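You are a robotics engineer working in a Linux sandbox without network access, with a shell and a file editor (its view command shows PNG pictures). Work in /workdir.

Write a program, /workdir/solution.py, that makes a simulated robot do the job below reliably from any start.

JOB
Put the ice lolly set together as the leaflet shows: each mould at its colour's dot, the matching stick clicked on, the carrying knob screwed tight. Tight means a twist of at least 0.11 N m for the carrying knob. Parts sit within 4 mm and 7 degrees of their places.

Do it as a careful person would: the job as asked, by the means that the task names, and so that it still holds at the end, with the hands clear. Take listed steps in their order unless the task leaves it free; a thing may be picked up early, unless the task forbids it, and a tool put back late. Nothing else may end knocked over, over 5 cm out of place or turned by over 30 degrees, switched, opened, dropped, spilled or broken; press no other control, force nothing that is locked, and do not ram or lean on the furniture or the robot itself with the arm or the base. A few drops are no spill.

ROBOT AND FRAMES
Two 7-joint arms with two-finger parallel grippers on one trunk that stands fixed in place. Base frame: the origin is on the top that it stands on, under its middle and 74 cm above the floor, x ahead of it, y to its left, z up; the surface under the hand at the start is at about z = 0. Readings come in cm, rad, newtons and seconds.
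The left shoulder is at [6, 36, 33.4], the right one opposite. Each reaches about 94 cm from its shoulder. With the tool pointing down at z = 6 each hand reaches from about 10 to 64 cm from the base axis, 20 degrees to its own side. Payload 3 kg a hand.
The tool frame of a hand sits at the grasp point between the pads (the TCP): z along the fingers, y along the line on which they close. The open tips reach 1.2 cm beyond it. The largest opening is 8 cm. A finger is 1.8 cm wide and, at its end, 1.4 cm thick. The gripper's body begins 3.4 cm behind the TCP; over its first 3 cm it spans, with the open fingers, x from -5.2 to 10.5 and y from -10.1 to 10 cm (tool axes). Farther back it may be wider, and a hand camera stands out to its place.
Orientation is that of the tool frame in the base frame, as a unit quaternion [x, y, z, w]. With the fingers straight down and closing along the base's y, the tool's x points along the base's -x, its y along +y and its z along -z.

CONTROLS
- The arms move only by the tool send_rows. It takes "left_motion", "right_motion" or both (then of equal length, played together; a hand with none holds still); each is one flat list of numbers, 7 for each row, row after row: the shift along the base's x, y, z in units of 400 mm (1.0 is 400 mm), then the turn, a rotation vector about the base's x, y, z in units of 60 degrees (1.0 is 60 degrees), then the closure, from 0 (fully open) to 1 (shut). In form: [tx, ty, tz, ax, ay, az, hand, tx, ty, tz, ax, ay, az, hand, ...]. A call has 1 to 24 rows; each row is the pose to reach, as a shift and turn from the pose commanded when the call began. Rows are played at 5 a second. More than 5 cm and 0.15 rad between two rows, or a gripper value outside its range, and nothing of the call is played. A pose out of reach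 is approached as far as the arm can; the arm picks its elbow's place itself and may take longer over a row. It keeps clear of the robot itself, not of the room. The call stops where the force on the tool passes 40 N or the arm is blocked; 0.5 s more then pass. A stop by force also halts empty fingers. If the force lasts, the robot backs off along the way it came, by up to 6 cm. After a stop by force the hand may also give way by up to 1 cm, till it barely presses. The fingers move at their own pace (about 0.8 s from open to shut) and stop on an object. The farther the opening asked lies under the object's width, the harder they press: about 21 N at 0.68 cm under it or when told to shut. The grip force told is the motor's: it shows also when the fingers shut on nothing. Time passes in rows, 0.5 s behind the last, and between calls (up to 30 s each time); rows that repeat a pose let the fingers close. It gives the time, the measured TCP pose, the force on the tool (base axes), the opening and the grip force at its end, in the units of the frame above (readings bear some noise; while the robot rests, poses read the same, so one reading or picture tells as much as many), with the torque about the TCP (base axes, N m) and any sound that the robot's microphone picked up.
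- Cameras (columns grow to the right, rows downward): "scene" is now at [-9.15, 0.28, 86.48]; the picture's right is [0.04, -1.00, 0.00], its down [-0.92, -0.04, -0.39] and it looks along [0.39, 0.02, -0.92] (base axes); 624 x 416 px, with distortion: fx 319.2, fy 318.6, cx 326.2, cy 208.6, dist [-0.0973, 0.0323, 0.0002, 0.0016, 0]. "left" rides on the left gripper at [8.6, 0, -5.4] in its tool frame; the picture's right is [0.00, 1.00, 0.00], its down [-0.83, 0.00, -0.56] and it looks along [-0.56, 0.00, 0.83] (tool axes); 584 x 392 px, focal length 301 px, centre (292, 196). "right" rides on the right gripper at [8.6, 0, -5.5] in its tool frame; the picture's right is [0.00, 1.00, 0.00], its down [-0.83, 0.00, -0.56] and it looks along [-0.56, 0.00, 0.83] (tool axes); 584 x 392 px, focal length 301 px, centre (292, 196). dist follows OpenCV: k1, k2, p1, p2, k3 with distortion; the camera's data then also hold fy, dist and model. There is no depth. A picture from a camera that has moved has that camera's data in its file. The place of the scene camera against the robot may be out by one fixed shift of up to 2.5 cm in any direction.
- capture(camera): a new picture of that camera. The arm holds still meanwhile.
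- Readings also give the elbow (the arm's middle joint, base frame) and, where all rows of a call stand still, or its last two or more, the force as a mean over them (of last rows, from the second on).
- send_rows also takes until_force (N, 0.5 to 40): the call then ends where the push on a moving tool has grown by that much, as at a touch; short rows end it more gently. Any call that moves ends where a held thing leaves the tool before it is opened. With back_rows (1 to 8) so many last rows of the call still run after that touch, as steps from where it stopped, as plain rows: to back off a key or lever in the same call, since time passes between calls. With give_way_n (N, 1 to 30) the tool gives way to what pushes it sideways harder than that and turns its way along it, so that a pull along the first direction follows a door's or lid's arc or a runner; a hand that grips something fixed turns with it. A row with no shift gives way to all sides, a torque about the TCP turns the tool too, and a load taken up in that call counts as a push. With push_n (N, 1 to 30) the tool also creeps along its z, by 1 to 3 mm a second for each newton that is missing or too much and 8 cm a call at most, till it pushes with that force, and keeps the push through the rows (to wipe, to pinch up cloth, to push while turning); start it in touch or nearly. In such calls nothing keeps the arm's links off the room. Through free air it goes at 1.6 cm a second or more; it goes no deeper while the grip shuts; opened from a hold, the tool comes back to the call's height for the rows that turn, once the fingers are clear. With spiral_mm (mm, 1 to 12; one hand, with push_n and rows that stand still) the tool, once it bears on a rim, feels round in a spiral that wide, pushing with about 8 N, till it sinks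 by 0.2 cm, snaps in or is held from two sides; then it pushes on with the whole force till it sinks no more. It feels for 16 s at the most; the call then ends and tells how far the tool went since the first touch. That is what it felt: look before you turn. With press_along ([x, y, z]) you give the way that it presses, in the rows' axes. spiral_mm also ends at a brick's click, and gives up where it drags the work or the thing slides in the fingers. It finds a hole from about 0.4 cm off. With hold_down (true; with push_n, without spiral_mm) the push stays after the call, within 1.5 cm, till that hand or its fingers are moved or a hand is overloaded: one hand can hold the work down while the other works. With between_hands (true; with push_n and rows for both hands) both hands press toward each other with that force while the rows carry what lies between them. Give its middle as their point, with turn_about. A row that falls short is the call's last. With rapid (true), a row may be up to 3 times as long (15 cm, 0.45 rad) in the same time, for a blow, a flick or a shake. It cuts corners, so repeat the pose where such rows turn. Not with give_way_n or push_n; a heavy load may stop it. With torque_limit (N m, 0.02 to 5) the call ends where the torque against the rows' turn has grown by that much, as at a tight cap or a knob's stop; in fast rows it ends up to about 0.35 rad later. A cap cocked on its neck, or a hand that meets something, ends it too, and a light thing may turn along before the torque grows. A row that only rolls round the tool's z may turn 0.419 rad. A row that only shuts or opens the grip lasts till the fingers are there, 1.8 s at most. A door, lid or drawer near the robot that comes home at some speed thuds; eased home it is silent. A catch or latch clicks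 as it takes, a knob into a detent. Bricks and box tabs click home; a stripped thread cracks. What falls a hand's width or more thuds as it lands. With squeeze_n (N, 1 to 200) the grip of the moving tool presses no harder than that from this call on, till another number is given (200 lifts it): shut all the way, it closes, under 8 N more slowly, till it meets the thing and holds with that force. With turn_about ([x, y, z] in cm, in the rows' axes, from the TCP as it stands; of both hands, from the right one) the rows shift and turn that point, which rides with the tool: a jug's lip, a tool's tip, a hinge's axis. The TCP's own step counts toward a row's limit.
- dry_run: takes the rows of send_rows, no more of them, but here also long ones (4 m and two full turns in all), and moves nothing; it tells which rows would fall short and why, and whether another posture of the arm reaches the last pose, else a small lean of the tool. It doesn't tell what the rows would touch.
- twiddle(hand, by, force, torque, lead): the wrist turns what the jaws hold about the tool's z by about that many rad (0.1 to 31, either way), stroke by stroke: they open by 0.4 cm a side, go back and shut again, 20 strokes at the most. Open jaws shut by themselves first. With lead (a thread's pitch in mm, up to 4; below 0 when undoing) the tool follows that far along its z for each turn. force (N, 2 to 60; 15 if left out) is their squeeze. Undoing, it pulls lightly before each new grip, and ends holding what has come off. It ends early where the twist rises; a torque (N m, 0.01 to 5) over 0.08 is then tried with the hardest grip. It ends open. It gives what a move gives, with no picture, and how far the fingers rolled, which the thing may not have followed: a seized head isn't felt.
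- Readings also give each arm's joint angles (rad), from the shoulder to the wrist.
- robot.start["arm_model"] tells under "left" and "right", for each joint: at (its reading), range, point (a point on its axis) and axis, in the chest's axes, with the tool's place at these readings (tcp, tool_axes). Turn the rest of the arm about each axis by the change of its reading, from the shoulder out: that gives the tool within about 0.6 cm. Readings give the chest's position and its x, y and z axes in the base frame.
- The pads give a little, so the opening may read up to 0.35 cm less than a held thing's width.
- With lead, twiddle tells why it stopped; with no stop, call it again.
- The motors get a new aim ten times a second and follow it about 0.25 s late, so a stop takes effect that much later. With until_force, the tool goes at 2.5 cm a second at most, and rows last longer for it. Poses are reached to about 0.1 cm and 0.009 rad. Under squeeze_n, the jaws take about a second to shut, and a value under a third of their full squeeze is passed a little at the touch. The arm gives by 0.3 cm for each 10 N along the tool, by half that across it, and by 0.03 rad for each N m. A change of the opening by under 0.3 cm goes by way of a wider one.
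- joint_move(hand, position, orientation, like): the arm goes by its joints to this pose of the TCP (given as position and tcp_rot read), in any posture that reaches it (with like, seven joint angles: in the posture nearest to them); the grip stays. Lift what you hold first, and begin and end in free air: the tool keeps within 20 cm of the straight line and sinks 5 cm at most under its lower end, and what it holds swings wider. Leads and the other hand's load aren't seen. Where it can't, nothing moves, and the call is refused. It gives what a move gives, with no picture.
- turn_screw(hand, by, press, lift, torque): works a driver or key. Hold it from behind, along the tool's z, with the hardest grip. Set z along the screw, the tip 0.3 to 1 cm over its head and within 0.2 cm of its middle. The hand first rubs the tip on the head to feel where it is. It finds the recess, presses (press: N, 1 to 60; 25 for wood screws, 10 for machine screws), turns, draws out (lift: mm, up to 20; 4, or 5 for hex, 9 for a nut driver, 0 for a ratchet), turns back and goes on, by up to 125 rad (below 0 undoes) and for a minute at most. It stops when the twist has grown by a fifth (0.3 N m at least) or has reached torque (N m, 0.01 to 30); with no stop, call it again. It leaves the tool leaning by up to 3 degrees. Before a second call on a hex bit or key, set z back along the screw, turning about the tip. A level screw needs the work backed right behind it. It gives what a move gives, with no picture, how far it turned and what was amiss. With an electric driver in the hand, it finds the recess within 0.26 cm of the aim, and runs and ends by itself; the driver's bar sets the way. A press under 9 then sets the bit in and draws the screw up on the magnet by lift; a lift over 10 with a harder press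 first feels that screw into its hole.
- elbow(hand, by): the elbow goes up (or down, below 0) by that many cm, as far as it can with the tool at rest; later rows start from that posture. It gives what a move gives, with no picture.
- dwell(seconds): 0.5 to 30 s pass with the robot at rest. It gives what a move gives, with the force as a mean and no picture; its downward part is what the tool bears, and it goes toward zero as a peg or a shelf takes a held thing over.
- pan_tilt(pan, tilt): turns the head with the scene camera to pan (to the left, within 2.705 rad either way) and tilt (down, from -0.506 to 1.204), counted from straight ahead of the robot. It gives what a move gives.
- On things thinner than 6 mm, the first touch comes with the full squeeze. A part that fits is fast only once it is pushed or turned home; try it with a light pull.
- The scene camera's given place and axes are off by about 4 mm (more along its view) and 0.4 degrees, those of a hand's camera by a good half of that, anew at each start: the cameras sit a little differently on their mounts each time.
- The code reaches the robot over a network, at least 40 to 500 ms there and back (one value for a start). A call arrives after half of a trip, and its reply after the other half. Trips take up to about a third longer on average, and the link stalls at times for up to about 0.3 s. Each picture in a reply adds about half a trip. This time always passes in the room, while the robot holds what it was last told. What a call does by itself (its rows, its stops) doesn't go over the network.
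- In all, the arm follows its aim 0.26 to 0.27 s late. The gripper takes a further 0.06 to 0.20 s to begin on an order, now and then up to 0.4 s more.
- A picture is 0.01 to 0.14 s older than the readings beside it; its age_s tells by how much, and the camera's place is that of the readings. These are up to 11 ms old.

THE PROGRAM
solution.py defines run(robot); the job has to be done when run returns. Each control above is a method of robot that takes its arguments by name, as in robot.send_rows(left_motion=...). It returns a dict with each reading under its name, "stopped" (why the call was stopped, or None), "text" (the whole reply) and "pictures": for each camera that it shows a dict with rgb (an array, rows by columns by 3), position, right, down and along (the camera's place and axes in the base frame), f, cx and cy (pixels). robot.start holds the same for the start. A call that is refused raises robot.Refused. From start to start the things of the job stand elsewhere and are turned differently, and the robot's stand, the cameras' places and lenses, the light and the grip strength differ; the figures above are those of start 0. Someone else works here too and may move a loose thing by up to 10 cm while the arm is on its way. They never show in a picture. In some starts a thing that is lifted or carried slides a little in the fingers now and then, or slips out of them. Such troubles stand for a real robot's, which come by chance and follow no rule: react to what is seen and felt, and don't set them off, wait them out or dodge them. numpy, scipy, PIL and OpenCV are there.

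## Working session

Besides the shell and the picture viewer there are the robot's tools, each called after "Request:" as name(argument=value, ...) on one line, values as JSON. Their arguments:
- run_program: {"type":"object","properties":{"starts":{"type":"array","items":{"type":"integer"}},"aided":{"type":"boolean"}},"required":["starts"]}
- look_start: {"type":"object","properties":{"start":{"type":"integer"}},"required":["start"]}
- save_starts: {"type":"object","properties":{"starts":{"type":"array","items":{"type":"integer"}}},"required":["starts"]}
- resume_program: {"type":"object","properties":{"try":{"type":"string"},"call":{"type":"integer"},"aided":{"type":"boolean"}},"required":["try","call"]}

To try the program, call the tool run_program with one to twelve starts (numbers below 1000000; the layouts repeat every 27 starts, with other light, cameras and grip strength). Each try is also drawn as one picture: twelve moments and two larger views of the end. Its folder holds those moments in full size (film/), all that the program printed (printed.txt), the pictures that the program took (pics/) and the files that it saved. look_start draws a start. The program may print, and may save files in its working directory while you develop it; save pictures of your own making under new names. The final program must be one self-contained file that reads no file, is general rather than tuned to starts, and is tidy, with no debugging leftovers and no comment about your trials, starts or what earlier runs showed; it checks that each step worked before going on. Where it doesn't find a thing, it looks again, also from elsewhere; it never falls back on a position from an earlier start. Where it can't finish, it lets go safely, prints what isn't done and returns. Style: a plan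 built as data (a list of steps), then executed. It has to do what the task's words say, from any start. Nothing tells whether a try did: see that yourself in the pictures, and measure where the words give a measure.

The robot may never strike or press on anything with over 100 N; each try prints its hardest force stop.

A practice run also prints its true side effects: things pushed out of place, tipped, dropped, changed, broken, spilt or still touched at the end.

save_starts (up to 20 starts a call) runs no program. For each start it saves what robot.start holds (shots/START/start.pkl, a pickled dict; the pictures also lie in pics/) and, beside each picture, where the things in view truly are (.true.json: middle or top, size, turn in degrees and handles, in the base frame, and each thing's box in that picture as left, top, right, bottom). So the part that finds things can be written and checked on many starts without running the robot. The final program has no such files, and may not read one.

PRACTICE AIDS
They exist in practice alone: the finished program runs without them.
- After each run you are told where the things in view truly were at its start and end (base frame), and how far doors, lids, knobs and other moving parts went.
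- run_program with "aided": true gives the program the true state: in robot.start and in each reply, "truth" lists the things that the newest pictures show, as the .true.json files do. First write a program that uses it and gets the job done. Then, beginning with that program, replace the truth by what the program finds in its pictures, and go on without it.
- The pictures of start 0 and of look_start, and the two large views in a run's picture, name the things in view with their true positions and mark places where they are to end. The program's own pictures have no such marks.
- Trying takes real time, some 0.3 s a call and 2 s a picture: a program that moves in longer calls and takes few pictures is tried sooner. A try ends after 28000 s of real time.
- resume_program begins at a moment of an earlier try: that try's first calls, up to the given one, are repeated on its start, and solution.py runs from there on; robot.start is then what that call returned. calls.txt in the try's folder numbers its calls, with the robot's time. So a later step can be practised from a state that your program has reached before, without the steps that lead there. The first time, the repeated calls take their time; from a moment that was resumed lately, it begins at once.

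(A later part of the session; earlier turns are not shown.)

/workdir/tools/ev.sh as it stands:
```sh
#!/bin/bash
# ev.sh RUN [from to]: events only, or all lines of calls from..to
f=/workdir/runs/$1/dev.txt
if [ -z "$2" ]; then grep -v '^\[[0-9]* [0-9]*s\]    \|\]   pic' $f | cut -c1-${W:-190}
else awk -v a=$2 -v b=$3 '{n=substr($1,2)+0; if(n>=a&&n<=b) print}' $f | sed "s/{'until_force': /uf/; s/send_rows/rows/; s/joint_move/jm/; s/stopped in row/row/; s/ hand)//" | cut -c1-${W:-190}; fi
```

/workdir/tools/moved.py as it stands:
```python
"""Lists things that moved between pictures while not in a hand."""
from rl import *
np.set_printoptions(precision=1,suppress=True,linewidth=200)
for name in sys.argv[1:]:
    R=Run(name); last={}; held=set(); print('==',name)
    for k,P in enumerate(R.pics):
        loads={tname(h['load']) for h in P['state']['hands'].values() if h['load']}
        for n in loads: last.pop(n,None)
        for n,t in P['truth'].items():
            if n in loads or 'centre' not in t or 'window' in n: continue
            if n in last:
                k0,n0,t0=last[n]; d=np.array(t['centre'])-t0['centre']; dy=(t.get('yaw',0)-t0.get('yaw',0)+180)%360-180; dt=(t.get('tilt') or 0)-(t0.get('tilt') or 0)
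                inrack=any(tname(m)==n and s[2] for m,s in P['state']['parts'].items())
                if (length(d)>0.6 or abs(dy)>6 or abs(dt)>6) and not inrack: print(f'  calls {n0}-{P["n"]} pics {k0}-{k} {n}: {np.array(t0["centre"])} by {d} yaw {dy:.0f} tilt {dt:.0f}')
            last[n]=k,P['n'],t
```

Request:
run_program(starts=[540,542,543,544,546,554,563,564,555,547], aided=true)

```text
start 540: the program ran to its end; ended at 1074 s after 495 calls; force stops 0; side effects: none; picture: runs/027_start540/film.png
truly, at the start (base frame, cm): lolly rack middle [32.5, 6.2, 3.2], turned 73.0 degrees; red lolly mould middle [33.8, 33.6, 4.5], turned -86.0 degrees; orange lolly mould middle [40.7, 41.9, 4.5], turned -86.0 degrees; yellow lolly mould middle [34.3, 25.8, 4.5], turned -86.0 degrees; green lolly mould middle [41.8, 26.4, 4.5], turned -86.0 degrees; blue lolly mould middle [35.5, 52.8, 4.0], turned 26.0 degrees; purple lolly mould middle [41.2, 34.1, 4.5], turned -86.0 degrees; red lolly stick middle [43.6, -50.2, 1.9], turned -127.0 degrees; orange lolly stick middle [19.4, -39.7, 3.0], turned 179.0 degrees; yellow lolly stick middle [38.5, -21.5, 5.9], turned -90.0 degrees; green lolly stick middle [22.7, -28.2, 3.0], turned 89.0 degrees; blue lolly stick middle [38.5, -13.7, 5.9], turned -90.0 degrees; purple lolly stick middle [15.1, -24.8, 3.0], turned 28.0 degrees; carrying knob middle [20.6, 36.4, 5.2], turned -113.0 degrees; green t-shirt middle [61.1, 46.7, 3.2]; orange t-shirt middle [61.8, -35.3, 3.6]
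truly, at the end (base frame, cm): lolly rack middle [32.5, 6.2, 3.2], turned 67.0 degrees; red lolly mould middle [26.5, 0.9, 4.5], turned 67.0 degrees; orange lolly mould middle [29.4, 7.6, 4.5], turned -113.0 degrees; yellow lolly mould middle [32.2, 14.2, 4.5], turned 67.0 degrees; green lolly mould middle [32.7, -1.8, 4.5], turned -113.0 degrees; blue lolly mould middle [35.7, 4.9, 4.5], turned -113.0 degrees; purple lolly mould middle [38.5, 11.5, 4.5], turned -113.0 degrees; red lolly stick middle [26.5, 0.9, 7.6], turned -113.0 degrees; orange lolly stick middle [29.4, 7.6, 7.7], turned -113.0 degrees; yellow lolly stick middle [32.2, 14.2, 7.6], turned 67.0 degrees; green lolly stick middle [32.7, -1.9, 7.6], turned 67.0 degrees; blue lolly stick middle [35.6, 4.8, 7.6], turned -113.0 degrees; purple lolly stick middle [38.5, 11.5, 7.6], turned -113.0 degrees; carrying knob middle [32.5, 6.2, 10.3], turned 3.0 degrees
truly, parts that move: second window sash turns from 0 (shut) to 80 (open) degrees: 0 at the start, 0 to 0 on the way, 0 at the end
Trying to click the red stick on: it has slid in the fingers.
The lolly set is put together.
calls 495 pics 89 cpu 114

start 542: the program ran to its end; ended at 934 s after 461 calls; force stops 0; side effects: none; picture: runs/027_start542/film.png
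truly, at the start (base frame, cm): lolly rack middle [20.4, 8.0, 3.2], turned 13.0 degrees; red lolly mould middle [29.5, 33.5, 4.5], turned -90.0 degrees; orange lolly mould middle [37.0, 41.3, 4.5], turned -90.0 degrees; yellow lolly mould middle [29.5, 25.7, 4.5], turned -90.0 degrees; green lolly mould middle [37.2, 18.5, 4.0], turned 49.0 degrees; blue lolly mould middle [29.5, 41.3, 4.5], turned -90.0 degrees; purple lolly mould middle [37.0, 33.5, 4.5], turned -90.0 degrees; red lolly stick middle [33.7, -30.2, 5.9], turned -93.0 degrees; orange lolly stick middle [26.9, -35.6, 5.7], turned -3.0 degrees; yellow lolly stick middle [34.1, -22.4, 5.9], turned -93.0 degrees; green lolly stick middle [26.5, -14.2, 5.9], turned -93.0 degrees; blue lolly stick middle [34.5, -14.6, 5.9], turned -93.0 degrees; purple lolly stick middle [10.9, -21.8, 1.9], turned 165.0 degrees; carrying knob middle [21.4, 31.7, 3.4], turned -137.0 degrees; lolly leaflet middle [53.4, -0.8, 13.3], turned -89.0 degrees; green t-shirt middle [56.2, 46.7, 3.2]
truly, at the end (base frame, cm): lolly rack middle [20.5, 8.2, 3.2], turned 17.0 degrees; red lolly mould middle [12.6, 9.3, 4.5], turned 17.0 degrees; orange lolly mould middle [19.6, 11.5, 4.5], turned 17.0 degrees; yellow lolly mould middle [26.5, 13.5, 4.5], turned -163.0 degrees; green lolly mould middle [14.7, 2.9, 4.5], turned -163.0 degrees; blue lolly mould middle [21.5, 5.0, 4.5], turned 17.0 degrees; purple lolly mould middle [28.3, 7.0, 4.5], turned -163.0 degrees; red lolly stick middle [12.7, 9.4, 7.6], turned 16.0 degrees; orange lolly stick middle [19.7, 11.5, 7.6], turned -164.0 degrees; yellow lolly stick middle [26.5, 13.4, 7.6], turned 17.0 degrees; green lolly stick middle [14.8, 2.9, 7.7], turned -163.0 degrees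; blue lolly stick middle [21.6, 5.0, 7.6], turned -163.0 degrees; purple lolly stick middle [28.3, 7.0, 7.7], turned 17.0 degrees; carrying knob middle [20.5, 8.2, 10.3], turned 9.0 degrees; second window sash middle [80.4, 18.3, 75.0], turned to 0.0 degrees (shut 0.0, open 80.0)
truly, parts that move: second window sash turns from 0 (shut) to 80 (open) degrees: 0 at the start, 0 to 0 on the way, 0 at the end
The lolly set is put together.
calls 461 pics 78 cpu 124

start 543: the program ran to its end; ended at 1144 s after 524 calls; force stops 0; side effects: none; picture: runs/027_start543/film.png
truly, at the start (base frame, cm): lolly rack middle [32.6, 0.4, 3.2], turned -177.0 degrees; red lolly mould middle [34.5, 28.5, 4.5], turned -90.0 degrees; orange lolly mould middle [42.0, 36.3, 4.5], turned -90.0 degrees; yellow lolly mould middle [34.5, 20.7, 4.5], turned -90.0 degrees; green lolly mould middle [43.8, 12.6, 4.0], turned -138.0 degrees; blue lolly mould middle [34.5, 36.3, 4.5], turned -90.0 degrees; purple lolly mould middle [42.0, 28.5, 4.5], turned -90.0 degrees; red lolly stick middle [38.6, -42.1, 1.9], turned -35.0 degrees; orange lolly stick middle [21.0, -24.9, 1.9], turned 72.0 degrees; yellow lolly stick middle [36.0, -23.4, 5.9], turned -84.0 degrees; green lolly stick middle [20.4, -20.2, 1.9], turned 84.0 degrees; blue lolly stick middle [35.2, -15.7, 5.9], turned -84.0 degrees; purple lolly stick middle [28.0, -24.3, 5.9], turned -84.0 degrees; carrying knob middle [20.9, 19.9, 5.2], turned -60.0 degrees; lolly leaflet middle [61.0, 5.7, 13.3], turned -89.0 degrees; drying stand middle [32.0, -23.9, 3.4], turned -84.0 degrees
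truly, at the end (base frame, cm): lolly rack middle [32.3, 0.3, 3.2], turned -174.0 degrees; red lolly mould middle [39.8, -2.3, 4.5], turned 6.0 degrees; orange lolly mould middle [32.6, -3.0, 4.5], turned 6.0 degrees; yellow lolly mould middle [25.4, -3.8, 4.5], turned -174.0 degrees; green lolly mould middle [39.1, 4.5, 4.5], turned -174.0 degrees; blue lolly mould middle [31.9, 3.7, 4.5], turned -174.0 degrees; purple lolly mould middle [24.7, 2.8, 4.5], turned -174.0 degrees; red lolly stick middle [39.9, -2.3, 7.7], turned -173.0 degrees; orange lolly stick middle [32.6, -3.0, 7.6], turned 6.0 degrees; yellow lolly stick middle [25.5, -3.8, 7.6], turned 6.0 degrees; green lolly stick middle [39.2, 4.5, 7.6], turned 6.0 degrees; blue lolly stick middle [31.8, 3.7, 7.6], turned 5.0 degrees; purple lolly stick middle [24.8, 2.8, 7.6], turned -174.0 degrees; carrying knob middle [32.3, 0.3, 10.3], turned 32.0 degrees
truly, parts that move: second window sash turns from 0 (shut) to 80 (open) degrees: 0 at the start, 0 to 0 on the way, 0 at the end
The lolly set is put together.
calls 524 pics 104 cpu 152

start 544: the program ran to its end; ended at 1043 s after 468 calls; force stops 0; side effects: none; picture: runs/027_start544/film.png
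truly, at the start (base frame, cm): lolly rack middle [28.1, 6.5, 3.2], turned -103.0 degrees; red lolly mould middle [34.5, 33.5, 4.5], turned -90.0 degrees; orange lolly mould middle [42.0, 41.3, 4.5], turned -90.0 degrees; yellow lolly mould middle [34.5, 25.7, 4.5], turned -90.0 degrees; green lolly mould middle [42.0, 25.7, 4.5], turned -90.0 degrees; blue lolly mould middle [51.4, 39.6, 4.0], turned 161.0 degrees; purple lolly mould middle [42.0, 33.5, 4.5], turned -90.0 degrees; red lolly stick middle [38.2, -32.3, 5.9], turned -88.0 degrees; orange lolly stick middle [30.2, -32.6, 5.9], turned -88.0 degrees; yellow lolly stick middle [37.9, -24.5, 5.9], turned -88.0 degrees; green lolly stick middle [17.9, -10.1, 1.9], turned 77.0 degrees; blue lolly stick middle [41.5, -0.3, 3.0], turned 158.0 degrees; purple lolly stick middle [30.0, -24.8, 5.9], turned -88.0 degrees; carrying knob middle [20.6, 36.4, 5.2], turned 4.0 degrees; lolly leaflet middle [58.4, 10.8, 13.3], turned -88.0 degrees; drying stand middle [34.0, -24.6, 3.4], turned -88.0 degrees
truly, at the end (base frame, cm): lolly rack middle [28.2, 6.4, 3.2], turned -117.0 degrees; red lolly mould middle [34.4, 11.4, 4.5], turned -117.0 degrees; orange lolly mould middle [31.3, 4.9, 4.5], turned 63.0 degrees; yellow lolly mould middle [28.0, -1.6, 4.5], turned -116.0 degrees; green lolly mould middle [28.3, 14.5, 4.5], turned 63.0 degrees; blue lolly mould middle [25.1, 8.0, 4.5], turned 64.0 degrees; purple lolly mould middle [21.9, 1.5, 4.5], turned 64.0 degrees; red lolly stick middle [34.5, 11.4, 7.7], turned -117.0 degrees; orange lolly stick middle [31.3, 4.9, 7.7], turned 64.0 degrees; yellow lolly stick middle [28.0, -1.6, 7.6], turned -116.0 degrees; green lolly stick middle [28.4, 14.5, 7.7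], turned 63.0 degrees; blue lolly stick middle [25.1, 8.0, 7.6], turned -116.0 degrees; purple lolly stick middle [21.8, 1.4, 7.6], turned -117.0 degrees; carrying knob middle [28.2, 6.4, 10.3], turned -16.0 degrees
truly, parts that move: second window sash turns from 0 (shut) to 80 (open) degrees: 0 at the start, 0 to 0 on the way, 0 at the end; second window handle turns from 0 (shut) to 90 (open) degrees: 0 at the start, 0 to 0 on the way, 0 at the end
Trying to start the carrying knob on its stud: the fingers did not get all the way in.
Trying to look the set over: the rack is not where it was.
The lolly set is put together.
calls 468 pics 81 cpu 122

start 546: the program ran to its end; ended at 1065 s after 540 calls; force stops 0; side effects: none; picture: runs/027_start546/film.png
truly, at the start (base frame, cm): lolly rack middle [28.4, -10.2, 3.2], turned 170.0 degrees; red lolly mould middle [34.5, 18.5, 4.5], turned -90.0 degrees; orange lolly mould middle [47.6, 38.5, 4.0], turned -128.0 degrees; yellow lolly mould middle [34.5, 10.7, 4.5], turned -90.0 degrees; green lolly mould middle [42.0, 10.7, 4.5], turned -90.0 degrees; blue lolly mould middle [33.9, 32.3, 4.0], turned -162.0 degrees; purple lolly mould middle [42.0, 18.5, 4.5], turned -90.0 degrees; red lolly stick middle [45.5, -41.3, 1.3], turned -86.0 degrees; orange lolly stick middle [28.0, -44.5, 5.9], turned -94.0 degrees; yellow lolly stick middle [43.1, -39.6, 2.6], turned -44.0 degrees; green lolly stick middle [29.1, -29.0, 5.9], turned -94.0 degrees; blue lolly stick middle [37.1, -29.6, 5.9], turned -94.0 degrees; purple lolly stick middle [28.6, -36.8, 5.9], turned -94.0 degrees; carrying knob middle [19.0, 23.4, 5.2], turned 56.0 degrees; lolly leaflet middle [58.5, -7.3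, 13.3], turned -91.0 degrees; green t-shirt middle [61.1, 31.7, 3.2]
truly, at the end (base frame, cm): lolly rack middle [28.4, -10.2, 3.2], turned 168.0 degrees; red lolly mould middle [34.8, -15.1, 4.5], turned 168.0 degrees; orange lolly mould middle [27.6, -13.5, 4.5], turned 168.0 degrees; yellow lolly mould middle [20.7, -12.1, 4.5], turned 168.0 degrees; green lolly mould middle [36.1, -8.4, 4.5], turned -12.0 degrees; blue lolly mould middle [29.2, -6.9, 4.5], turned -12.0 degrees; purple lolly mould middle [22.1, -5.4, 4.5], turned -12.0 degrees; red lolly stick middle [34.8, -15.1, 7.6], turned -12.0 degrees; orange lolly stick middle [27.7, -13.5, 7.6], turned -12.0 degrees; yellow lolly stick middle [20.8, -12.1, 7.7], turned 168.0 degrees; green lolly stick middle [36.1, -8.4, 7.6], turned 168.0 degrees; blue lolly stick middle [29.2, -6.9, 7.6], turned 168.0 degrees; purple lolly stick middle [22.2, -5.4, 7.6], turned 168.0 degrees; carrying knob middle [28.4, -10.2, 10.3], turned 138.0 degrees
truly, parts that move: second window sash turns from 0 (shut) to 80 (open) degrees: 0 at the start, 0 to 0 on the way, 0 at the end
Trying to set the red mould at its dot: it slipped out of the fingers.
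Trying to click the orange stick on: the orange stick is not where it was.
The lolly set is put together.
calls 540 pics 119 cpu 182

start 554: the program ran to its end; ended at 1171 s after 527 calls; force stops 0; side effects: none; picture: runs/027_start554/film.png
truly, at the start (base frame, cm): lolly rack middle [29.1, -6.6, 3.2], turned -155.0 degrees; red lolly mould middle [34.5, 18.5, 4.5], turned -90.0 degrees; orange lolly mould middle [39.4, 35.8, 4.0], turned -36.0 degrees; yellow lolly mould middle [34.5, 10.7, 4.5], turned -90.0 degrees; green lolly mould middle [42.0, 10.7, 4.5], turned -90.0 degrees; blue lolly mould middle [30.9, 33.0, 4.0], turned 8.0 degrees; purple lolly mould middle [42.0, 18.5, 4.5], turned -90.0 degrees; red lolly stick middle [40.4, -41.4, 5.9], turned -86.0 degrees; orange lolly stick middle [41.2, -53.8, 3.0], turned -9.0 degrees; yellow lolly stick middle [39.9, -33.6, 5.9], turned -86.0 degrees; green lolly stick middle [24.0, -23.5, 4.7], turned -161.0 degrees; blue lolly stick middle [39.3, -25.8, 5.9], turned -86.0 degrees; purple lolly stick middle [19.5, -33.4, 1.9], turned 137.0 degrees; carrying knob middle [19.1, 26.3, 5.2], turned 123.0 degrees; drying stand middle [35.9, -33.8, 3.4], turned -86.0 degrees; lolly leaflet middle [60.6, -11.8, 13.3], turned -90.0 degrees
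truly, at the end (base frame, cm): lolly rack middle [29.2, -6.5, 3.2], turned -151.0 degrees; red lolly mould middle [37.2, -6.0, 4.5], turned -151.0 degrees; orange lolly mould middle [30.9, -9.5, 4.5], turned 29.0 degrees; yellow lolly mould middle [24.6, -13.0, 4.5], turned -151.0 degrees; green lolly mould middle [33.9, 0.0, 4.5], turned -151.0 degrees; blue lolly mould middle [27.6, -3.6, 4.5], turned -151.0 degrees; purple lolly mould middle [21.4, -7.1, 4.5], turned -151.0 degrees; red lolly stick middle [37.3, -5.9, 7.6], turned 29.0 degrees; orange lolly stick middle [30.8, -9.6, 7.7], turned 29.0 degrees; yellow lolly stick middle [24.7, -13.0, 7.6], turned -150.0 degrees; green lolly stick middle [33.9, 0.0, 7.6], turned 29.0 degrees; blue lolly stick middle [27.6, -3.6, 7.6], turned 29.0 degrees; purple lolly stick middle [21.4, -7.0, 7.7], turned -152.0 degrees; carrying knob middle [29.2, -6.5, 10.3], turned -178.0 degrees
truly, parts that move: second window sash turns from 0 (shut) to 80 (open) degrees: 0 at the start, 0 to 0 on the way, 0 at the end
The lolly set is put together.
calls 527 pics 105 cpu 156

start 563: the program ran to its end; ended at 1278 s after 560 calls; force stops 0; side effects: none; picture: runs/027_start563/film.png
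truly, at the start (base frame, cm): lolly rack middle [24.1, -3.5, 3.2], turned -2.0 degrees; red lolly mould middle [34.5, 23.5, 4.5], turned -90.0 degrees; orange lolly mould middle [32.3, 41.2, 4.0], turned 69.0 degrees; yellow lolly mould middle [34.5, 15.7, 4.5], turned -90.0 degrees; green lolly mould middle [42.0, 15.7, 4.5], turned -90.0 degrees; blue lolly mould middle [34.5, 31.3, 4.5], turned -90.0 degrees; purple lolly mould middle [42.0, 23.5, 4.5], turned -90.0 degrees; red lolly stick middle [38.5, -39.3, 5.9], turned -90.0 degrees; yellow lolly stick middle [38.5, -31.5, 5.9], turned -90.0 degrees; green lolly stick middle [24.7, -21.4, 3.0], turned -25.0 degrees; blue lolly stick middle [37.9, -16.1, 4.7], turned -114.0 degrees; purple lolly stick middle [21.5, -34.1, 3.0], turned -88.0 degrees; carrying knob middle [20.1, 19.6, 5.2], turned 175.0 degrees; orange t-shirt middle [61.8, -45.3, 3.6]; lolly leaflet middle [60.0, -8.8, 13.3], turned -92.0 degrees; drying stand middle [34.5, -31.5, 3.4], turned -90.0 degrees
truly, at the end (base frame, cm): lolly rack middle [23.9, -3.2, 3.2], turned 4.0 degrees; red lolly mould middle [16.4, -0.3, 4.5], turned -176.0 degrees; orange lolly mould middle [23.7, 0.1, 4.5], turned -176.0 degrees; yellow lolly mould middle [30.8, 0.6, 4.5], turned -176.0 degrees; green lolly mould middle [16.9, -7.1, 4.5], turned -176.0 degrees; blue lolly mould middle [24.1, -6.6, 4.5], turned -176.0 degrees; purple lolly mould middle [31.3, -6.1, 4.5], turned -176.0 degrees; red lolly stick middle [16.5, -0.3, 7.6], turned -176.0 degrees; orange lolly stick middle [23.7, 0.1, 7.6], turned -177.0 degrees; yellow lolly stick middle [30.7, 0.6, 7.6], turned 4.0 degrees; green lolly stick middle [16.8, -7.1, 7.6], turned 4.0 degrees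; blue lolly stick middle [24.1, -6.6, 7.6], turned -175.0 degrees; purple lolly stick middle [31.4, -6.1, 7.6], turned -176.0 degrees; carrying knob middle [23.9, -3.2, 10.3], turned -91.0 degrees
truly, parts that move: second window sash turns from 0 (shut) to 80 (open) degrees: 0 at the start, 0 to 0 on the way, 0 at the end
The lolly set is put together.
calls 560 pics 104 cpu 151

start 564: the program ran to its end; ended at 844 s after 446 calls; force stops 0; side effects: none; picture: runs/027_start564/film.png
truly, at the start (base frame, cm): lolly rack middle [35.0, -5.0, 3.2], turned 25.0 degrees; red lolly mould middle [34.0, 28.7, 4.5], turned -89.0 degrees; orange lolly mould middle [31.6, 48.1, 4.0], turned -69.0 degrees; yellow lolly mould middle [34.2, 20.9, 4.5], turned -89.0 degrees; green lolly mould middle [41.7, 21.1, 4.5], turned -89.0 degrees; blue lolly mould middle [33.8, 36.5, 4.5], turned -89.0 degrees; purple lolly mould middle [41.5, 28.9, 4.5], turned -89.0 degrees; red lolly stick middle [51.2, -40.6, 2.5], turned -174.0 degrees; orange lolly stick middle [32.8, -39.8, 5.9], turned -82.0 degrees; yellow lolly stick middle [52.0, -26.4, 1.9], turned 64.0 degrees; green lolly stick middle [30.7, -24.4, 5.9], turned -82.0 degrees; blue lolly stick middle [45.5, -23.2, 1.9], turned -86.0 degrees; purple lolly stick middle [31.8, -32.1, 5.9], turned -82.0 degrees; carrying knob middle [21.7, 28.0, 5.2], turned -23.0 degrees; drying stand middle [35.7, -31.6, 3.4], turned -82.0 degrees; lolly leaflet middle [61.6, 0.4, 13.3], turned -91.0 degrees
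truly, at the end (base frame, cm): lolly rack middle [35.0, -5.4, 3.2], turned 25.0 degrees; red lolly mould middle [27.1, -5.4, 4.5], turned -155.0 degrees; orange lolly mould middle [33.5, -2.4, 4.5], turned 25.0 degrees; yellow lolly mould middle [40.1, 0.7, 4.5], turned 25.0 degrees; green lolly mould middle [30.0, -11.6, 4.5], turned -155.0 degrees; blue lolly mould middle [36.5, -8.5, 4.5], turned 25.0 degrees; purple lolly mould middle [43.0, -5.4, 4.5], turned 25.0 degrees; red lolly stick middle [27.0, -5.5, 7.6], turned 25.0 degrees; orange lolly stick middle [33.5, -2.4, 7.6], turned 26.0 degrees; yellow lolly stick middle [40.2, 0.7, 7.6], turned -154.0 degrees; green lolly stick middle [30.0, -11.6, 7.6], turned 25.0 degrees; blue lolly stick middle [36.5, -8.5, 7.7], turned 25.0 degrees; purple lolly stick middle [43.0, -5.4, 7.6], turned 25.0 degrees; carrying knob middle [35.0, -5.4, 10.3], turned -129.0 degrees
truly, parts that move: second window sash turns from 0 (shut) to 80 (open) degrees: 0 at the start, 0 to 0 on the way, 0 at the end
The lolly set is put together.
calls 446 pics 78 cpu 103

start 555: the program ran to its end; ended at 821 s after 396 calls; force stops 0; side effects: none; picture: runs/027_start555/film.png
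truly, at the start (base frame, cm): lolly rack middle [24.6, 0.4, 3.2], turned -47.0 degrees; red lolly mould middle [32.8, 30.0, 4.5], turned -100.0 degrees; orange lolly mould middle [41.6, 36.4, 4.5], turned -100.0 degrees; yellow lolly mould middle [31.4, 22.4, 4.5], turned -100.0 degrees; green lolly mould middle [43.0, 7.1, 4.0], turned 26.0 degrees; blue lolly mould middle [34.2, 37.7, 4.5], turned -100.0 degrees; purple lolly mould middle [40.2, 28.7, 4.5], turned -100.0 degrees; red lolly stick middle [41.9, -38.2, 5.9], turned -94.0 degrees; orange lolly stick middle [33.9, -37.7, 5.9], turned -94.0 degrees; yellow lolly stick middle [42.3, -30.4, 5.9], turned -94.0 degrees; green lolly stick middle [34.8, -22.1, 5.9], turned -94.0 degrees; blue lolly stick middle [48.2, -7.9, 2.9], turned 5.0 degrees; purple lolly stick middle [34.4, -29.9, 5.9], turned -94.0 degrees; carrying knob middle [25.5, 31.4, 5.7], turned 80.0 degrees; lolly leaflet middle [61.5, 6.9, 13.3], turned -89.0 degrees; drying stand middle [38.4, -30.1, 3.4], turned -94.0 degrees
truly, at the end (base frame, cm): lolly rack middle [24.4, 0.5, 3.2], turned -49.0 degrees; red lolly mould middle [22.3, 8.1, 4.5], turned 131.0 degrees; orange lolly mould middle [27.0, 2.6, 4.5], turned 131.0 degrees; yellow lolly mould middle [31.8, -2.7, 4.5], turned -49.0 degrees; green lolly mould middle [17.1, 3.6, 4.5], turned -48.0 degrees; blue lolly mould middle [21.9, -1.8, 4.5], turned 131.0 degrees; purple lolly mould middle [26.7, -7.2, 4.5], turned -49.0 degrees; red lolly stick middle [22.2, 8.1, 7.6], turned -48.0 degrees; orange lolly stick middle [27.0, 2.6, 7.7], turned -49.0 degrees; yellow lolly stick middle [31.9, -2.8, 7.7], turned 131.0 degrees; green lolly stick middle [17.2, 3.6, 7.7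], turned 131.0 degrees; blue lolly stick middle [22.0, -1.9, 7.7], turned 131.0 degrees; purple lolly stick middle [26.7, -7.2, 7.6], turned -49.0 degrees; carrying knob middle [24.4, 0.5, 10.3], turned 69.0 degrees
truly, parts that move: second window sash turns from 0 (shut) to 80 (open) degrees: 0 at the start, 0 to 0 on the way, 0 at the end
The lolly set is put together.
calls 396 pics 69 cpu 89

start 547: the program ran to its end; ended at 1005 s after 489 calls; force stops 0; side effects: none; picture: runs/027_start547/film.png
truly, at the start (base frame, cm): lolly rack middle [28.5, 6.1, 3.2], turned -10.0 degrees; red lolly mould middle [34.5, 33.5, 4.5], turned -90.0 degrees; orange lolly mould middle [53.1, 38.2, 4.0], turned 111.0 degrees; yellow lolly mould middle [34.5, 25.7, 4.5], turned -90.0 degrees; green lolly mould middle [42.0, 25.7, 4.5], turned -90.0 degrees; blue lolly mould middle [34.5, 41.3, 4.5], turned -90.0 degrees; purple lolly mould middle [42.0, 33.5, 4.5], turned -90.0 degrees; red lolly stick middle [53.1, -20.3, 1.9], turned -130.0 degrees; orange lolly stick middle [21.9, -27.9, 3.0], turned 134.0 degrees; yellow lolly stick middle [42.1, -19.1, 5.9], turned -83.0 degrees; green lolly stick middle [33.2, -12.3, 5.9], turned -83.0 degrees; blue lolly stick middle [41.1, -11.3, 5.9], turned -83.0 degrees; purple lolly stick middle [34.1, -20.1, 5.9], turned -83.0 degrees; green t-shirt middle [61.1, 46.7, 3.2]; mould block middle [34.5, 33.5, 1.1], turned -90.0 degrees; lolly leaflet middle [60.4, 9.0, 13.3], turned -92.0 degrees
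truly, at the end (base frame, cm): lolly rack middle [28.0, 6.2, 3.2], turned -7.0 degrees; red lolly mould middle [21.2, 10.4, 4.5], turned 173.0 degrees; orange lolly mould middle [28.4, 9.7, 4.5], turned 173.0 degrees; yellow lolly mould middle [35.6, 8.7, 4.5], turned -7.0 degrees; green lolly mould middle [20.5, 3.7, 4.5], turned 174.0 degrees; blue lolly mould middle [27.6, 2.9, 4.5], turned -7.0 degrees; purple lolly mould middle [34.8, 2.0, 4.5], turned 173.0 degrees; red lolly stick middle [21.3, 10.4, 7.6], turned 174.0 degrees; orange lolly stick middle [28.3, 9.7, 7.6], turned 173.0 degrees; yellow lolly stick middle [35.5, 8.8, 7.6], turned 173.0 degrees; green lolly stick middle [20.6, 3.7, 7.6], turned 175.0 degrees; blue lolly stick middle [27.7, 2.9, 7.6], turned 173.0 degrees; purple lolly stick middle [34.7, 2.0, 7.6], turned -7.0 degrees; carrying knob middle [28.0, 6.2, 10.3], turned 171.0 degrees
truly, parts that move: second window sash turns from 0 (shut) to 80 (open) degrees: 0 at the start, 0 to 0 on the way, 0 at the end
Trying to start the carrying knob on its stud: it did not go into its seat.
The lolly set is put together.
calls 489 pics 81 cpu 115
```

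```bash
cd /workdir && cp -r src src_027 && ./py tools/moved.py 027_start540 027_start542 027_start543 027_start544 027_start546 027_start554 027_start563 027_start564 027_start555 027_start547 2>&1 | grep -v "stand:" | cut -c1-150; for s in 540 542 543 544 546 554 563 564 555 547; do echo "== $s $(grep -c REFUSED runs/027_start$s/dev.txt)"; grep "PRINT Try\|slide_stand\|put_down\|route NONE\|BUG" runs/027_start$s/dev.txt | cut -c1-140; done
```

```text
== 027_start540
== 027_start542
== 027_start543
  calls 185-196 pics 40-41 blue lolly stick: [ 35.2 -15.7   5.9] by [7.8 0.7 0. ] yaw 0 tilt 0
  calls 185-196 pics 40-41 purple lolly stick: [ 28.  -24.3   5.9] by [7.9 0.7 0. ] yaw 0 tilt 0
== 027_start544
  calls 396-460 pics 76-77 lolly rack: [27.9  6.4  3.2] by [0.3 0.  0. ] yaw -14 tilt 0
== 027_start546
  calls 198-205 pics 49-50 red lolly stick: [ 45.5 -41.3   1.3] by [18.8  7.7  0.6] yaw 23 tilt 30
  calls 198-205 pics 49-50 orange lolly stick: [ 28.  -44.5   5.9] by [ 3.1 -1.5  0. ] yaw 5 tilt 0
  calls 198-205 pics 49-50 green lolly stick: [ 29.1 -29.    5.9] by [ 1.8 -1.5  0. ] yaw 5 tilt 0
  calls 198-205 pics 49-50 blue lolly stick: [ 37.1 -29.6   5.9] by [ 1.7 -0.7  0. ] yaw 5 tilt 0
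  calls 198-205 pics 49-50 purple lolly stick: [ 28.6 -36.8   5.9] by [ 2.4 -1.4  0. ] yaw 5 tilt 0
== 027_start554
  calls 251-262 pics 52-53 green lolly stick: [ 23.9 -23.5   4.7] by [ 3.3 -2.2 -1.7] yaw 85 tilt 113
  calls 251-262 pics 52-53 blue lolly stick: [ 39.3 -25.8   5.9] by [3.8 0.4 0. ] yaw 1 tilt 0
== 027_start563
  calls 330-341 pics 62-63 green lolly stick: [ 24.7 -21.4   3. ] by [ 0.3 -0.2  0. ] yaw -1 tilt 8
== 027_start564
== 027_start555
== 027_start547
== 540 0
[253 554s] PRINT Trying to click the red stick on: it has slid in the fingers.
== 542 2
== 543 0
[221 508s] slide_stand [ 7.96  0.83 -0.  ] stand [ 39.99 -23.26   0.  ] yaw 96 home [ 32.03 -23.86  -0.  ] (23.9s)
[513 1118s] slide_stand [-7.97 -0.6  -0.  ] stand [ 32.12 -23.97  -0.  ] yaw 96 home [ 32.03 -23.86  -0.  ] (11.3s)
== 544 0
[334 738s] PRINT Trying to start the carrying knob on its stud: the fingers did not get all the way in.
[467 1038s] PRINT Trying to look the set over: the rack is not where it was.
== 546 0
[95 186s] PRINT Trying to set the red mould at its dot: it slipped out of the fingers.
[231 468s] PRINT Trying to click the orange stick on: the orange stick is not where it was.
== 554 0
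[287 647s] slide_stand [ 3.99  0.28 -0.  ] stand [ 39.77 -33.49   0.  ] yaw 95 home [ 35.86 -33.88  -0.  ] (19.6s)
[515 1142s] slide_stand [-3.91 -0.39 -0.  ] stand [ 35.87 -33.81  -0.  ] yaw 94 home [ 35.86 -33.88  -0.  ] (12.8s)
== 563 9
[366 840s] slide_stand [ 4. -0. -0.] stand [ 38.42 -31.75  -0.  ] yaw 90 home [ 34.44 -31.5    0.  ] (17.1s)
[549 1249s] slide_stand [-3.97  0.25  0.  ] stand [ 34.49 -31.46   0.  ] yaw 90 home [ 34.44 -31.5    0.  ] (8.9s)
== 564 0
== 555 0
== 547 0
[398 815s] PRINT Trying to start the carrying knob on its stud: it did not go into its seat.
```

```bash
cd /workdir && tools/ev.sh 027_start546 84 96 | cut -c1-150; echo; W=260 tools/ev.sh 027_start546 96 206 | grep -v "\]    jm\|  pic\|rows" | cut -c1-200 | head -60; tools/ev.sh 027_start546 190 206 | cut -c1-150
```

```text
[84 168s]    rows right [34.51 18.41  8.09] o 3.9 F [-0.1, -0.2, 0.7] Tz 0.02 uf3.0}    
[85 169s]    rows right [34.52 18.42  8.11] o 2.5 F [-0.7, 0.2, -0.1] Tz -0.03     
[86 170s]    rows right [34.42 18.41  8.3 ] o 2.5 F [-0.6, 0.7, 0.1] Tz 0.0 uf10}    
[87 173s]    rows right [34.51 18.45 12.04] o 2.5 F [0.4, -0.1, -0.5] Tz 0.03 uf10}    
[88 175s]    rows right [34.44 18.45 16.12] o 2.5 F [-0.3, 0.1, 0.0] Tz -0.01 uf10}    
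[89 175s]   pic 21 right
[89 175s] inspect red mould 0.77 held [-1.03  0.07  3.48] z[ 0.27  0.   -0.96] ERR [-0.03  0.05 -0.  ] tilt 1/0 yaw -0 (0.3s)
[90 178s]    jm right [39.58  0.73 24.13] o 2.5 F [-0.2, 0.5, -1.0] Tz 0.05     
[91 179s]    jm right [ 34.63 -14.9   16.08] o 2.5 F [0.1, -0.4, 0.6] Tz 0.02     
[92 179s]   pic 22 right
[92 179s] inspect red mould 0.86 held [-1.03  0.06  3.43] z[ 0.27  0.   -0.96] ERR [ 0.02  0.06 -0.  ] tilt 0/1 yaw 0 (0.1s)
[92 179s] find_seat [ 34.62 -14.85   4.5 ] ERR [-0.12  0.05  0.  ] tilt 0/0 yaw 0 (0.1s)
[93 181s]    rows right [ 34.54 -14.91  16.1 ] o 2.5 F [0.5, 0.1, 0.5] Tz -0.01     
[94 183s]    rows right [ 34.62 -14.86  13.16] o 2.5 F [0.5, -0.5, 0.5] Tz -0.02 uf4.5}    
[95 186s]    rows right [ 34.64 -14.9   11.62] o 0.0 F [-0.1, 1.4, 0.7] Tz 0.0 uf2.5} row 13 (right: the held thing left the tool; the commanded pose 
[95 186s] PRINT Trying to set the red mould at its dot: it slipped out of the fingers.
[96 189s]    jm right [ 43.21 -36.04  64.41] o 0.0 F [-0.1, 0.0, 0.2] Tz 0.03     

[123 251s] survey redm:0.89 oram:1.00 yelm:1.00 grem:0.88 blum:0.86 purm:0.82 reds:0.44 oras:0.75 yels:0.80 gres:0.82 blus:0.68 purs:0.80 knok:0.87 (29.1s)
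[123 251s] pick purple mould cost 0.4 left z3.6 w2.5 p0 s0.0 k0 q[ 0.39 -0.03  0.06  2.74  0.01  0.42 -1.12] out[-0.    0.    0.25] (0.9s)
[127 259s] refit purple mould 0.99 moved [-0.08 -0.04  0.02  0.01  0.01 -0.01] ERR [-0.06  0.02  0.02] tilt 0/0 yaw 0 (0.1s)
[127 259s] confirm purple mould ERR [-0.06  0.02  0.02] tilt 0/0 yaw 0 (0.1s)
[134 270s] inspect purple mould 0.85 held [-0.17  0.02  3.83] z[ 0.01 -0.01 -1.  ] ERR [ 0.02 -0.13 -0.02] tilt 1/0 yaw -0 (0.4s)
[137 276s] inspect purple mould 0.86 held [-0.15  0.02  3.85] z[ 0.01 -0.01 -1.  ] ERR [ 0.06 -0.09  0.  ] tilt 1/1 yaw 1 (0.1s)
[137 276s] find_seat [21.84 -5.52  4.5 ] ERR [-0.03 -0.01  0.  ] tilt 0/0 yaw 0 (0.1s)
[144 290s] sits_right purple mould True off [0. 0. 0.] ERR [0.04 0.08 0.  ] tilt 0/0 yaw 0 (0.1s)
[144 290s] pick blue mould cost 0.7 right z3.6 w2.5 p0 s0.0 k0 q[ 1.23  0.83 -0.06  1.36  0.06  0.96  0.85] out[-0.   -0.    0.25] (0.7s)
[150 300s] refit blue mould 1.0 moved [-0.06 -0.1  -0.02  0.   -0.    0.01] ERR [-0.14 -0.02  0.05] tilt 0/0 yaw -0 (0.1s)
[150 300s] confirm blue mould ERR [-0.14 -0.02  0.05] tilt 0/0 yaw -0 (0.1s)
[157 312s] inspect blue mould 0.9 held [-0.12 -0.    3.72] z[ 0.01  0.01 -1.  ] ERR [0.03 0.1  0.02] tilt 1/1 yaw -0 (0.4s)
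[160 318s] inspect blue mould 0.88 held [-0.09 -0.02  3.7 ] z[ 0.01  0.01 -1.  ] ERR [-0.05  0.02  0.06] tilt 0/1 yaw 0 (0.2s)
[160 318s] find_seat [28.91 -6.89  4.5 ] ERR [-0.03 -0.03  0.  ] tilt 0/0 yaw 0 (0.1s)
[167 332s] sits_right blue mould True off [0. 0. 0.] ERR [-0.09  0.01  0.  ] tilt 0/0 yaw 0 (0.1s)
[167 332s] pick green mould cost 0.7 left z3.6 w2.5 p15 s0.0 k0 q[ 0.62  0.15  0.06  2.45 -0.32  0.73 -0.64] out[0.   0.   0.25] (1.0s)
[171 339s] refit green mould 0.99 moved [-0.05 -0.05  0.03 -0.   -0.    0.01] ERR [-0.06  0.03  0.04] tilt 0/0 yaw 0 (0.1s)
[171 339s] confirm green mould ERR [-0.06  0.03  0.04] tilt 0/0 yaw 0 (0.1s)
[178 350s] inspect green mould 0.9 held [-1.04  0.02  3.47] z[ 0.28 -0.01 -0.96] ERR [-0.05 -0.09  0.06] tilt 1/0 yaw -0 (0.5s)
[180 354s] inspect green mould 0.86 held [-1.06  0.02  3.55] z[ 0.27 -0.01 -0.96] ERR [ 0.04 -0.01 -0.05] tilt 0/1 yaw -0 (0.1s)
[180 354s] find_seat [35.97 -8.17  4.5 ] ERR [-0.04  0.02  0.  ] tilt 0/0 yaw 0 (0.1s)
[187 368s] sits_right green mould True off [0. 0. 0.] ERR [0.07 0.13 0.  ] tilt 0/0 yaw 0 (0.1s)
[189 371s] refit yellow stick 0.93 moved [-0.   -0.02 -0.03 -0.    0.   -0.  ] ERR [-0.07 -0.04 -0.05] tilt 105/106 yaw 0 (0.1s)
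[194 384s] refit yellow stick 0.94 moved [-0.02 -0.01 -0.01 -0.01 -0.    0.  ] ERR [-0.09 -0.04 -0.01] tilt 105/106 yaw -1 (0.1s)
[194 384s] pick yellow stick cost 5.5 right z-3.6 w0.3 p120 s0.5 k45 q[ 0.08  0.33 -0.19  2.34  0.29  0.98  0.93] out[4.   0.   0.25] (13.5s)
[198 403s] refit yellow stick 0.92 moved [-0.04 -0.09 -0.23  0.02  0.04  0.01] ERR [-0.1  -0.12 -0.23] tilt 104/106 yaw 0 (0.1s)
[198 403s] confirm yellow stick ERR [-0.06 -0.04 -0.04] tilt 105/106 yaw -0 (0.3s)
[205 415s] inspect yellow stick None held [-3.02 -0.    2.11] z[-0.87 -0.    0.5 ] ERR [-1.06  1.48 -0.97] tilt 138/112 yaw -24 (0.1s)
[205 415s] passing z3.3 w1.2 p0 s0.0 k0 (1.5s)
[190 376s]    jm left [34.08  9.68 49.73] o 3.91 F [-0.3, 1.1, -0.1] Tz -0.01     
[191 378s]    jm left [43.34 35.94 64.32] o 3.91 F [-0.5, 0.3, -0.1] Tz 0.0     
[192 381s]    jm right [ 50.26 -37.25  44.06] o 3.91 F [0.5, -0.6, -1.4] Tz 0.02     
[193 384s]    jm right [ 49.24 -40.83  14.23] o 3.91 F [0.7, -0.9, -0.3] Tz -0.01     
[194 384s]   pic 48 right
[194 384s] refit yellow stick 0.94 moved [-0.02 -0.01 -0.01 -0.01 -0.    0.  ] ERR [-0.09 -0.04 -0.01] tilt 105/106 yaw -1 (0.1s)
[194 384s] pick yellow stick cost 5.5 right z-3.6 w0.3 p120 s0.5 k45 q[ 0.08  0.33 -0.19  2.34  0.29  0.98  0.93] out[4.   0.   0.25] (13.5s)
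[195 399s]    rows right [ 49.24 -40.83  14.25] o 3.4 F [0.1, 0.2, 0.5] Tz -0.01     
[196 402s]    jm right [ 49.45 -39.39  12.68] o 3.4 F [0.4, -0.3, -0.4] Tz 0.01     
[197 403s]    jm right [ 47.4  -38.26   8.3 ] o 3.4 F [-0.5, 0.4, 0.2] Tz -0.01     
[198 403s]   pic 49 right
[198 403s] refit yellow stick 0.92 moved [-0.04 -0.09 -0.23  0.02  0.04  0.01] ERR [-0.1  -0.12 -0.23] tilt 104/106 yaw 0 (0.1s)
[198 403s] confirm yellow stick ERR [-0.06 -0.04 -0.04] tilt 105/106 yaw -0 (0.3s)
[199 405s]    rows right [ 47.39 -38.28   8.22] o 3.4 F [0.4, 0.7, 0.2] Tz -0.01     
[200 408s]    rows right [ 45.13 -37.05   3.85] o 3.4 F [0.2, -0.1, -0.2] Tz -0.01 uf3.0}    
[201 409s]    rows right [ 45.09 -36.95   4.12] o 1.9 F [-2.6, 2.4, 9.8] Tz -0.28     
[202 411s]    rows right [ 49.06 -37.05   4.52] o 1.48 F [-3.5, 0.5, 9.9] Tz -0.18 uf10}    
[203 413s]    rows right [ 49.18 -37.03   6.63] o 0.28 F [-0.2, -0.2, 0.9] Tz -0.01 uf10}    
[204 415s]    rows right [ 49.1  -37.17   9.64] o 0.28 F [0.2, -0.5, -0.7] Tz 0.02 uf10}    
[205 415s]   pic 50 right
[205 415s] inspect yellow stick None held [-3.02 -0.    2.11] z[-0.87 -0.    0.5 ] ERR [-1.06  1.48 -0.97] tilt 138/112 yaw -24 (0.1s)
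[205 415s] passing z3.3 w1.2 p0 s0.0 k0 (1.5s)
[206 419s]    rows left [43.22 35.99 64.36] o 2.61 F [-0.2, 0.6, 0.9] Tz 0.01     
```

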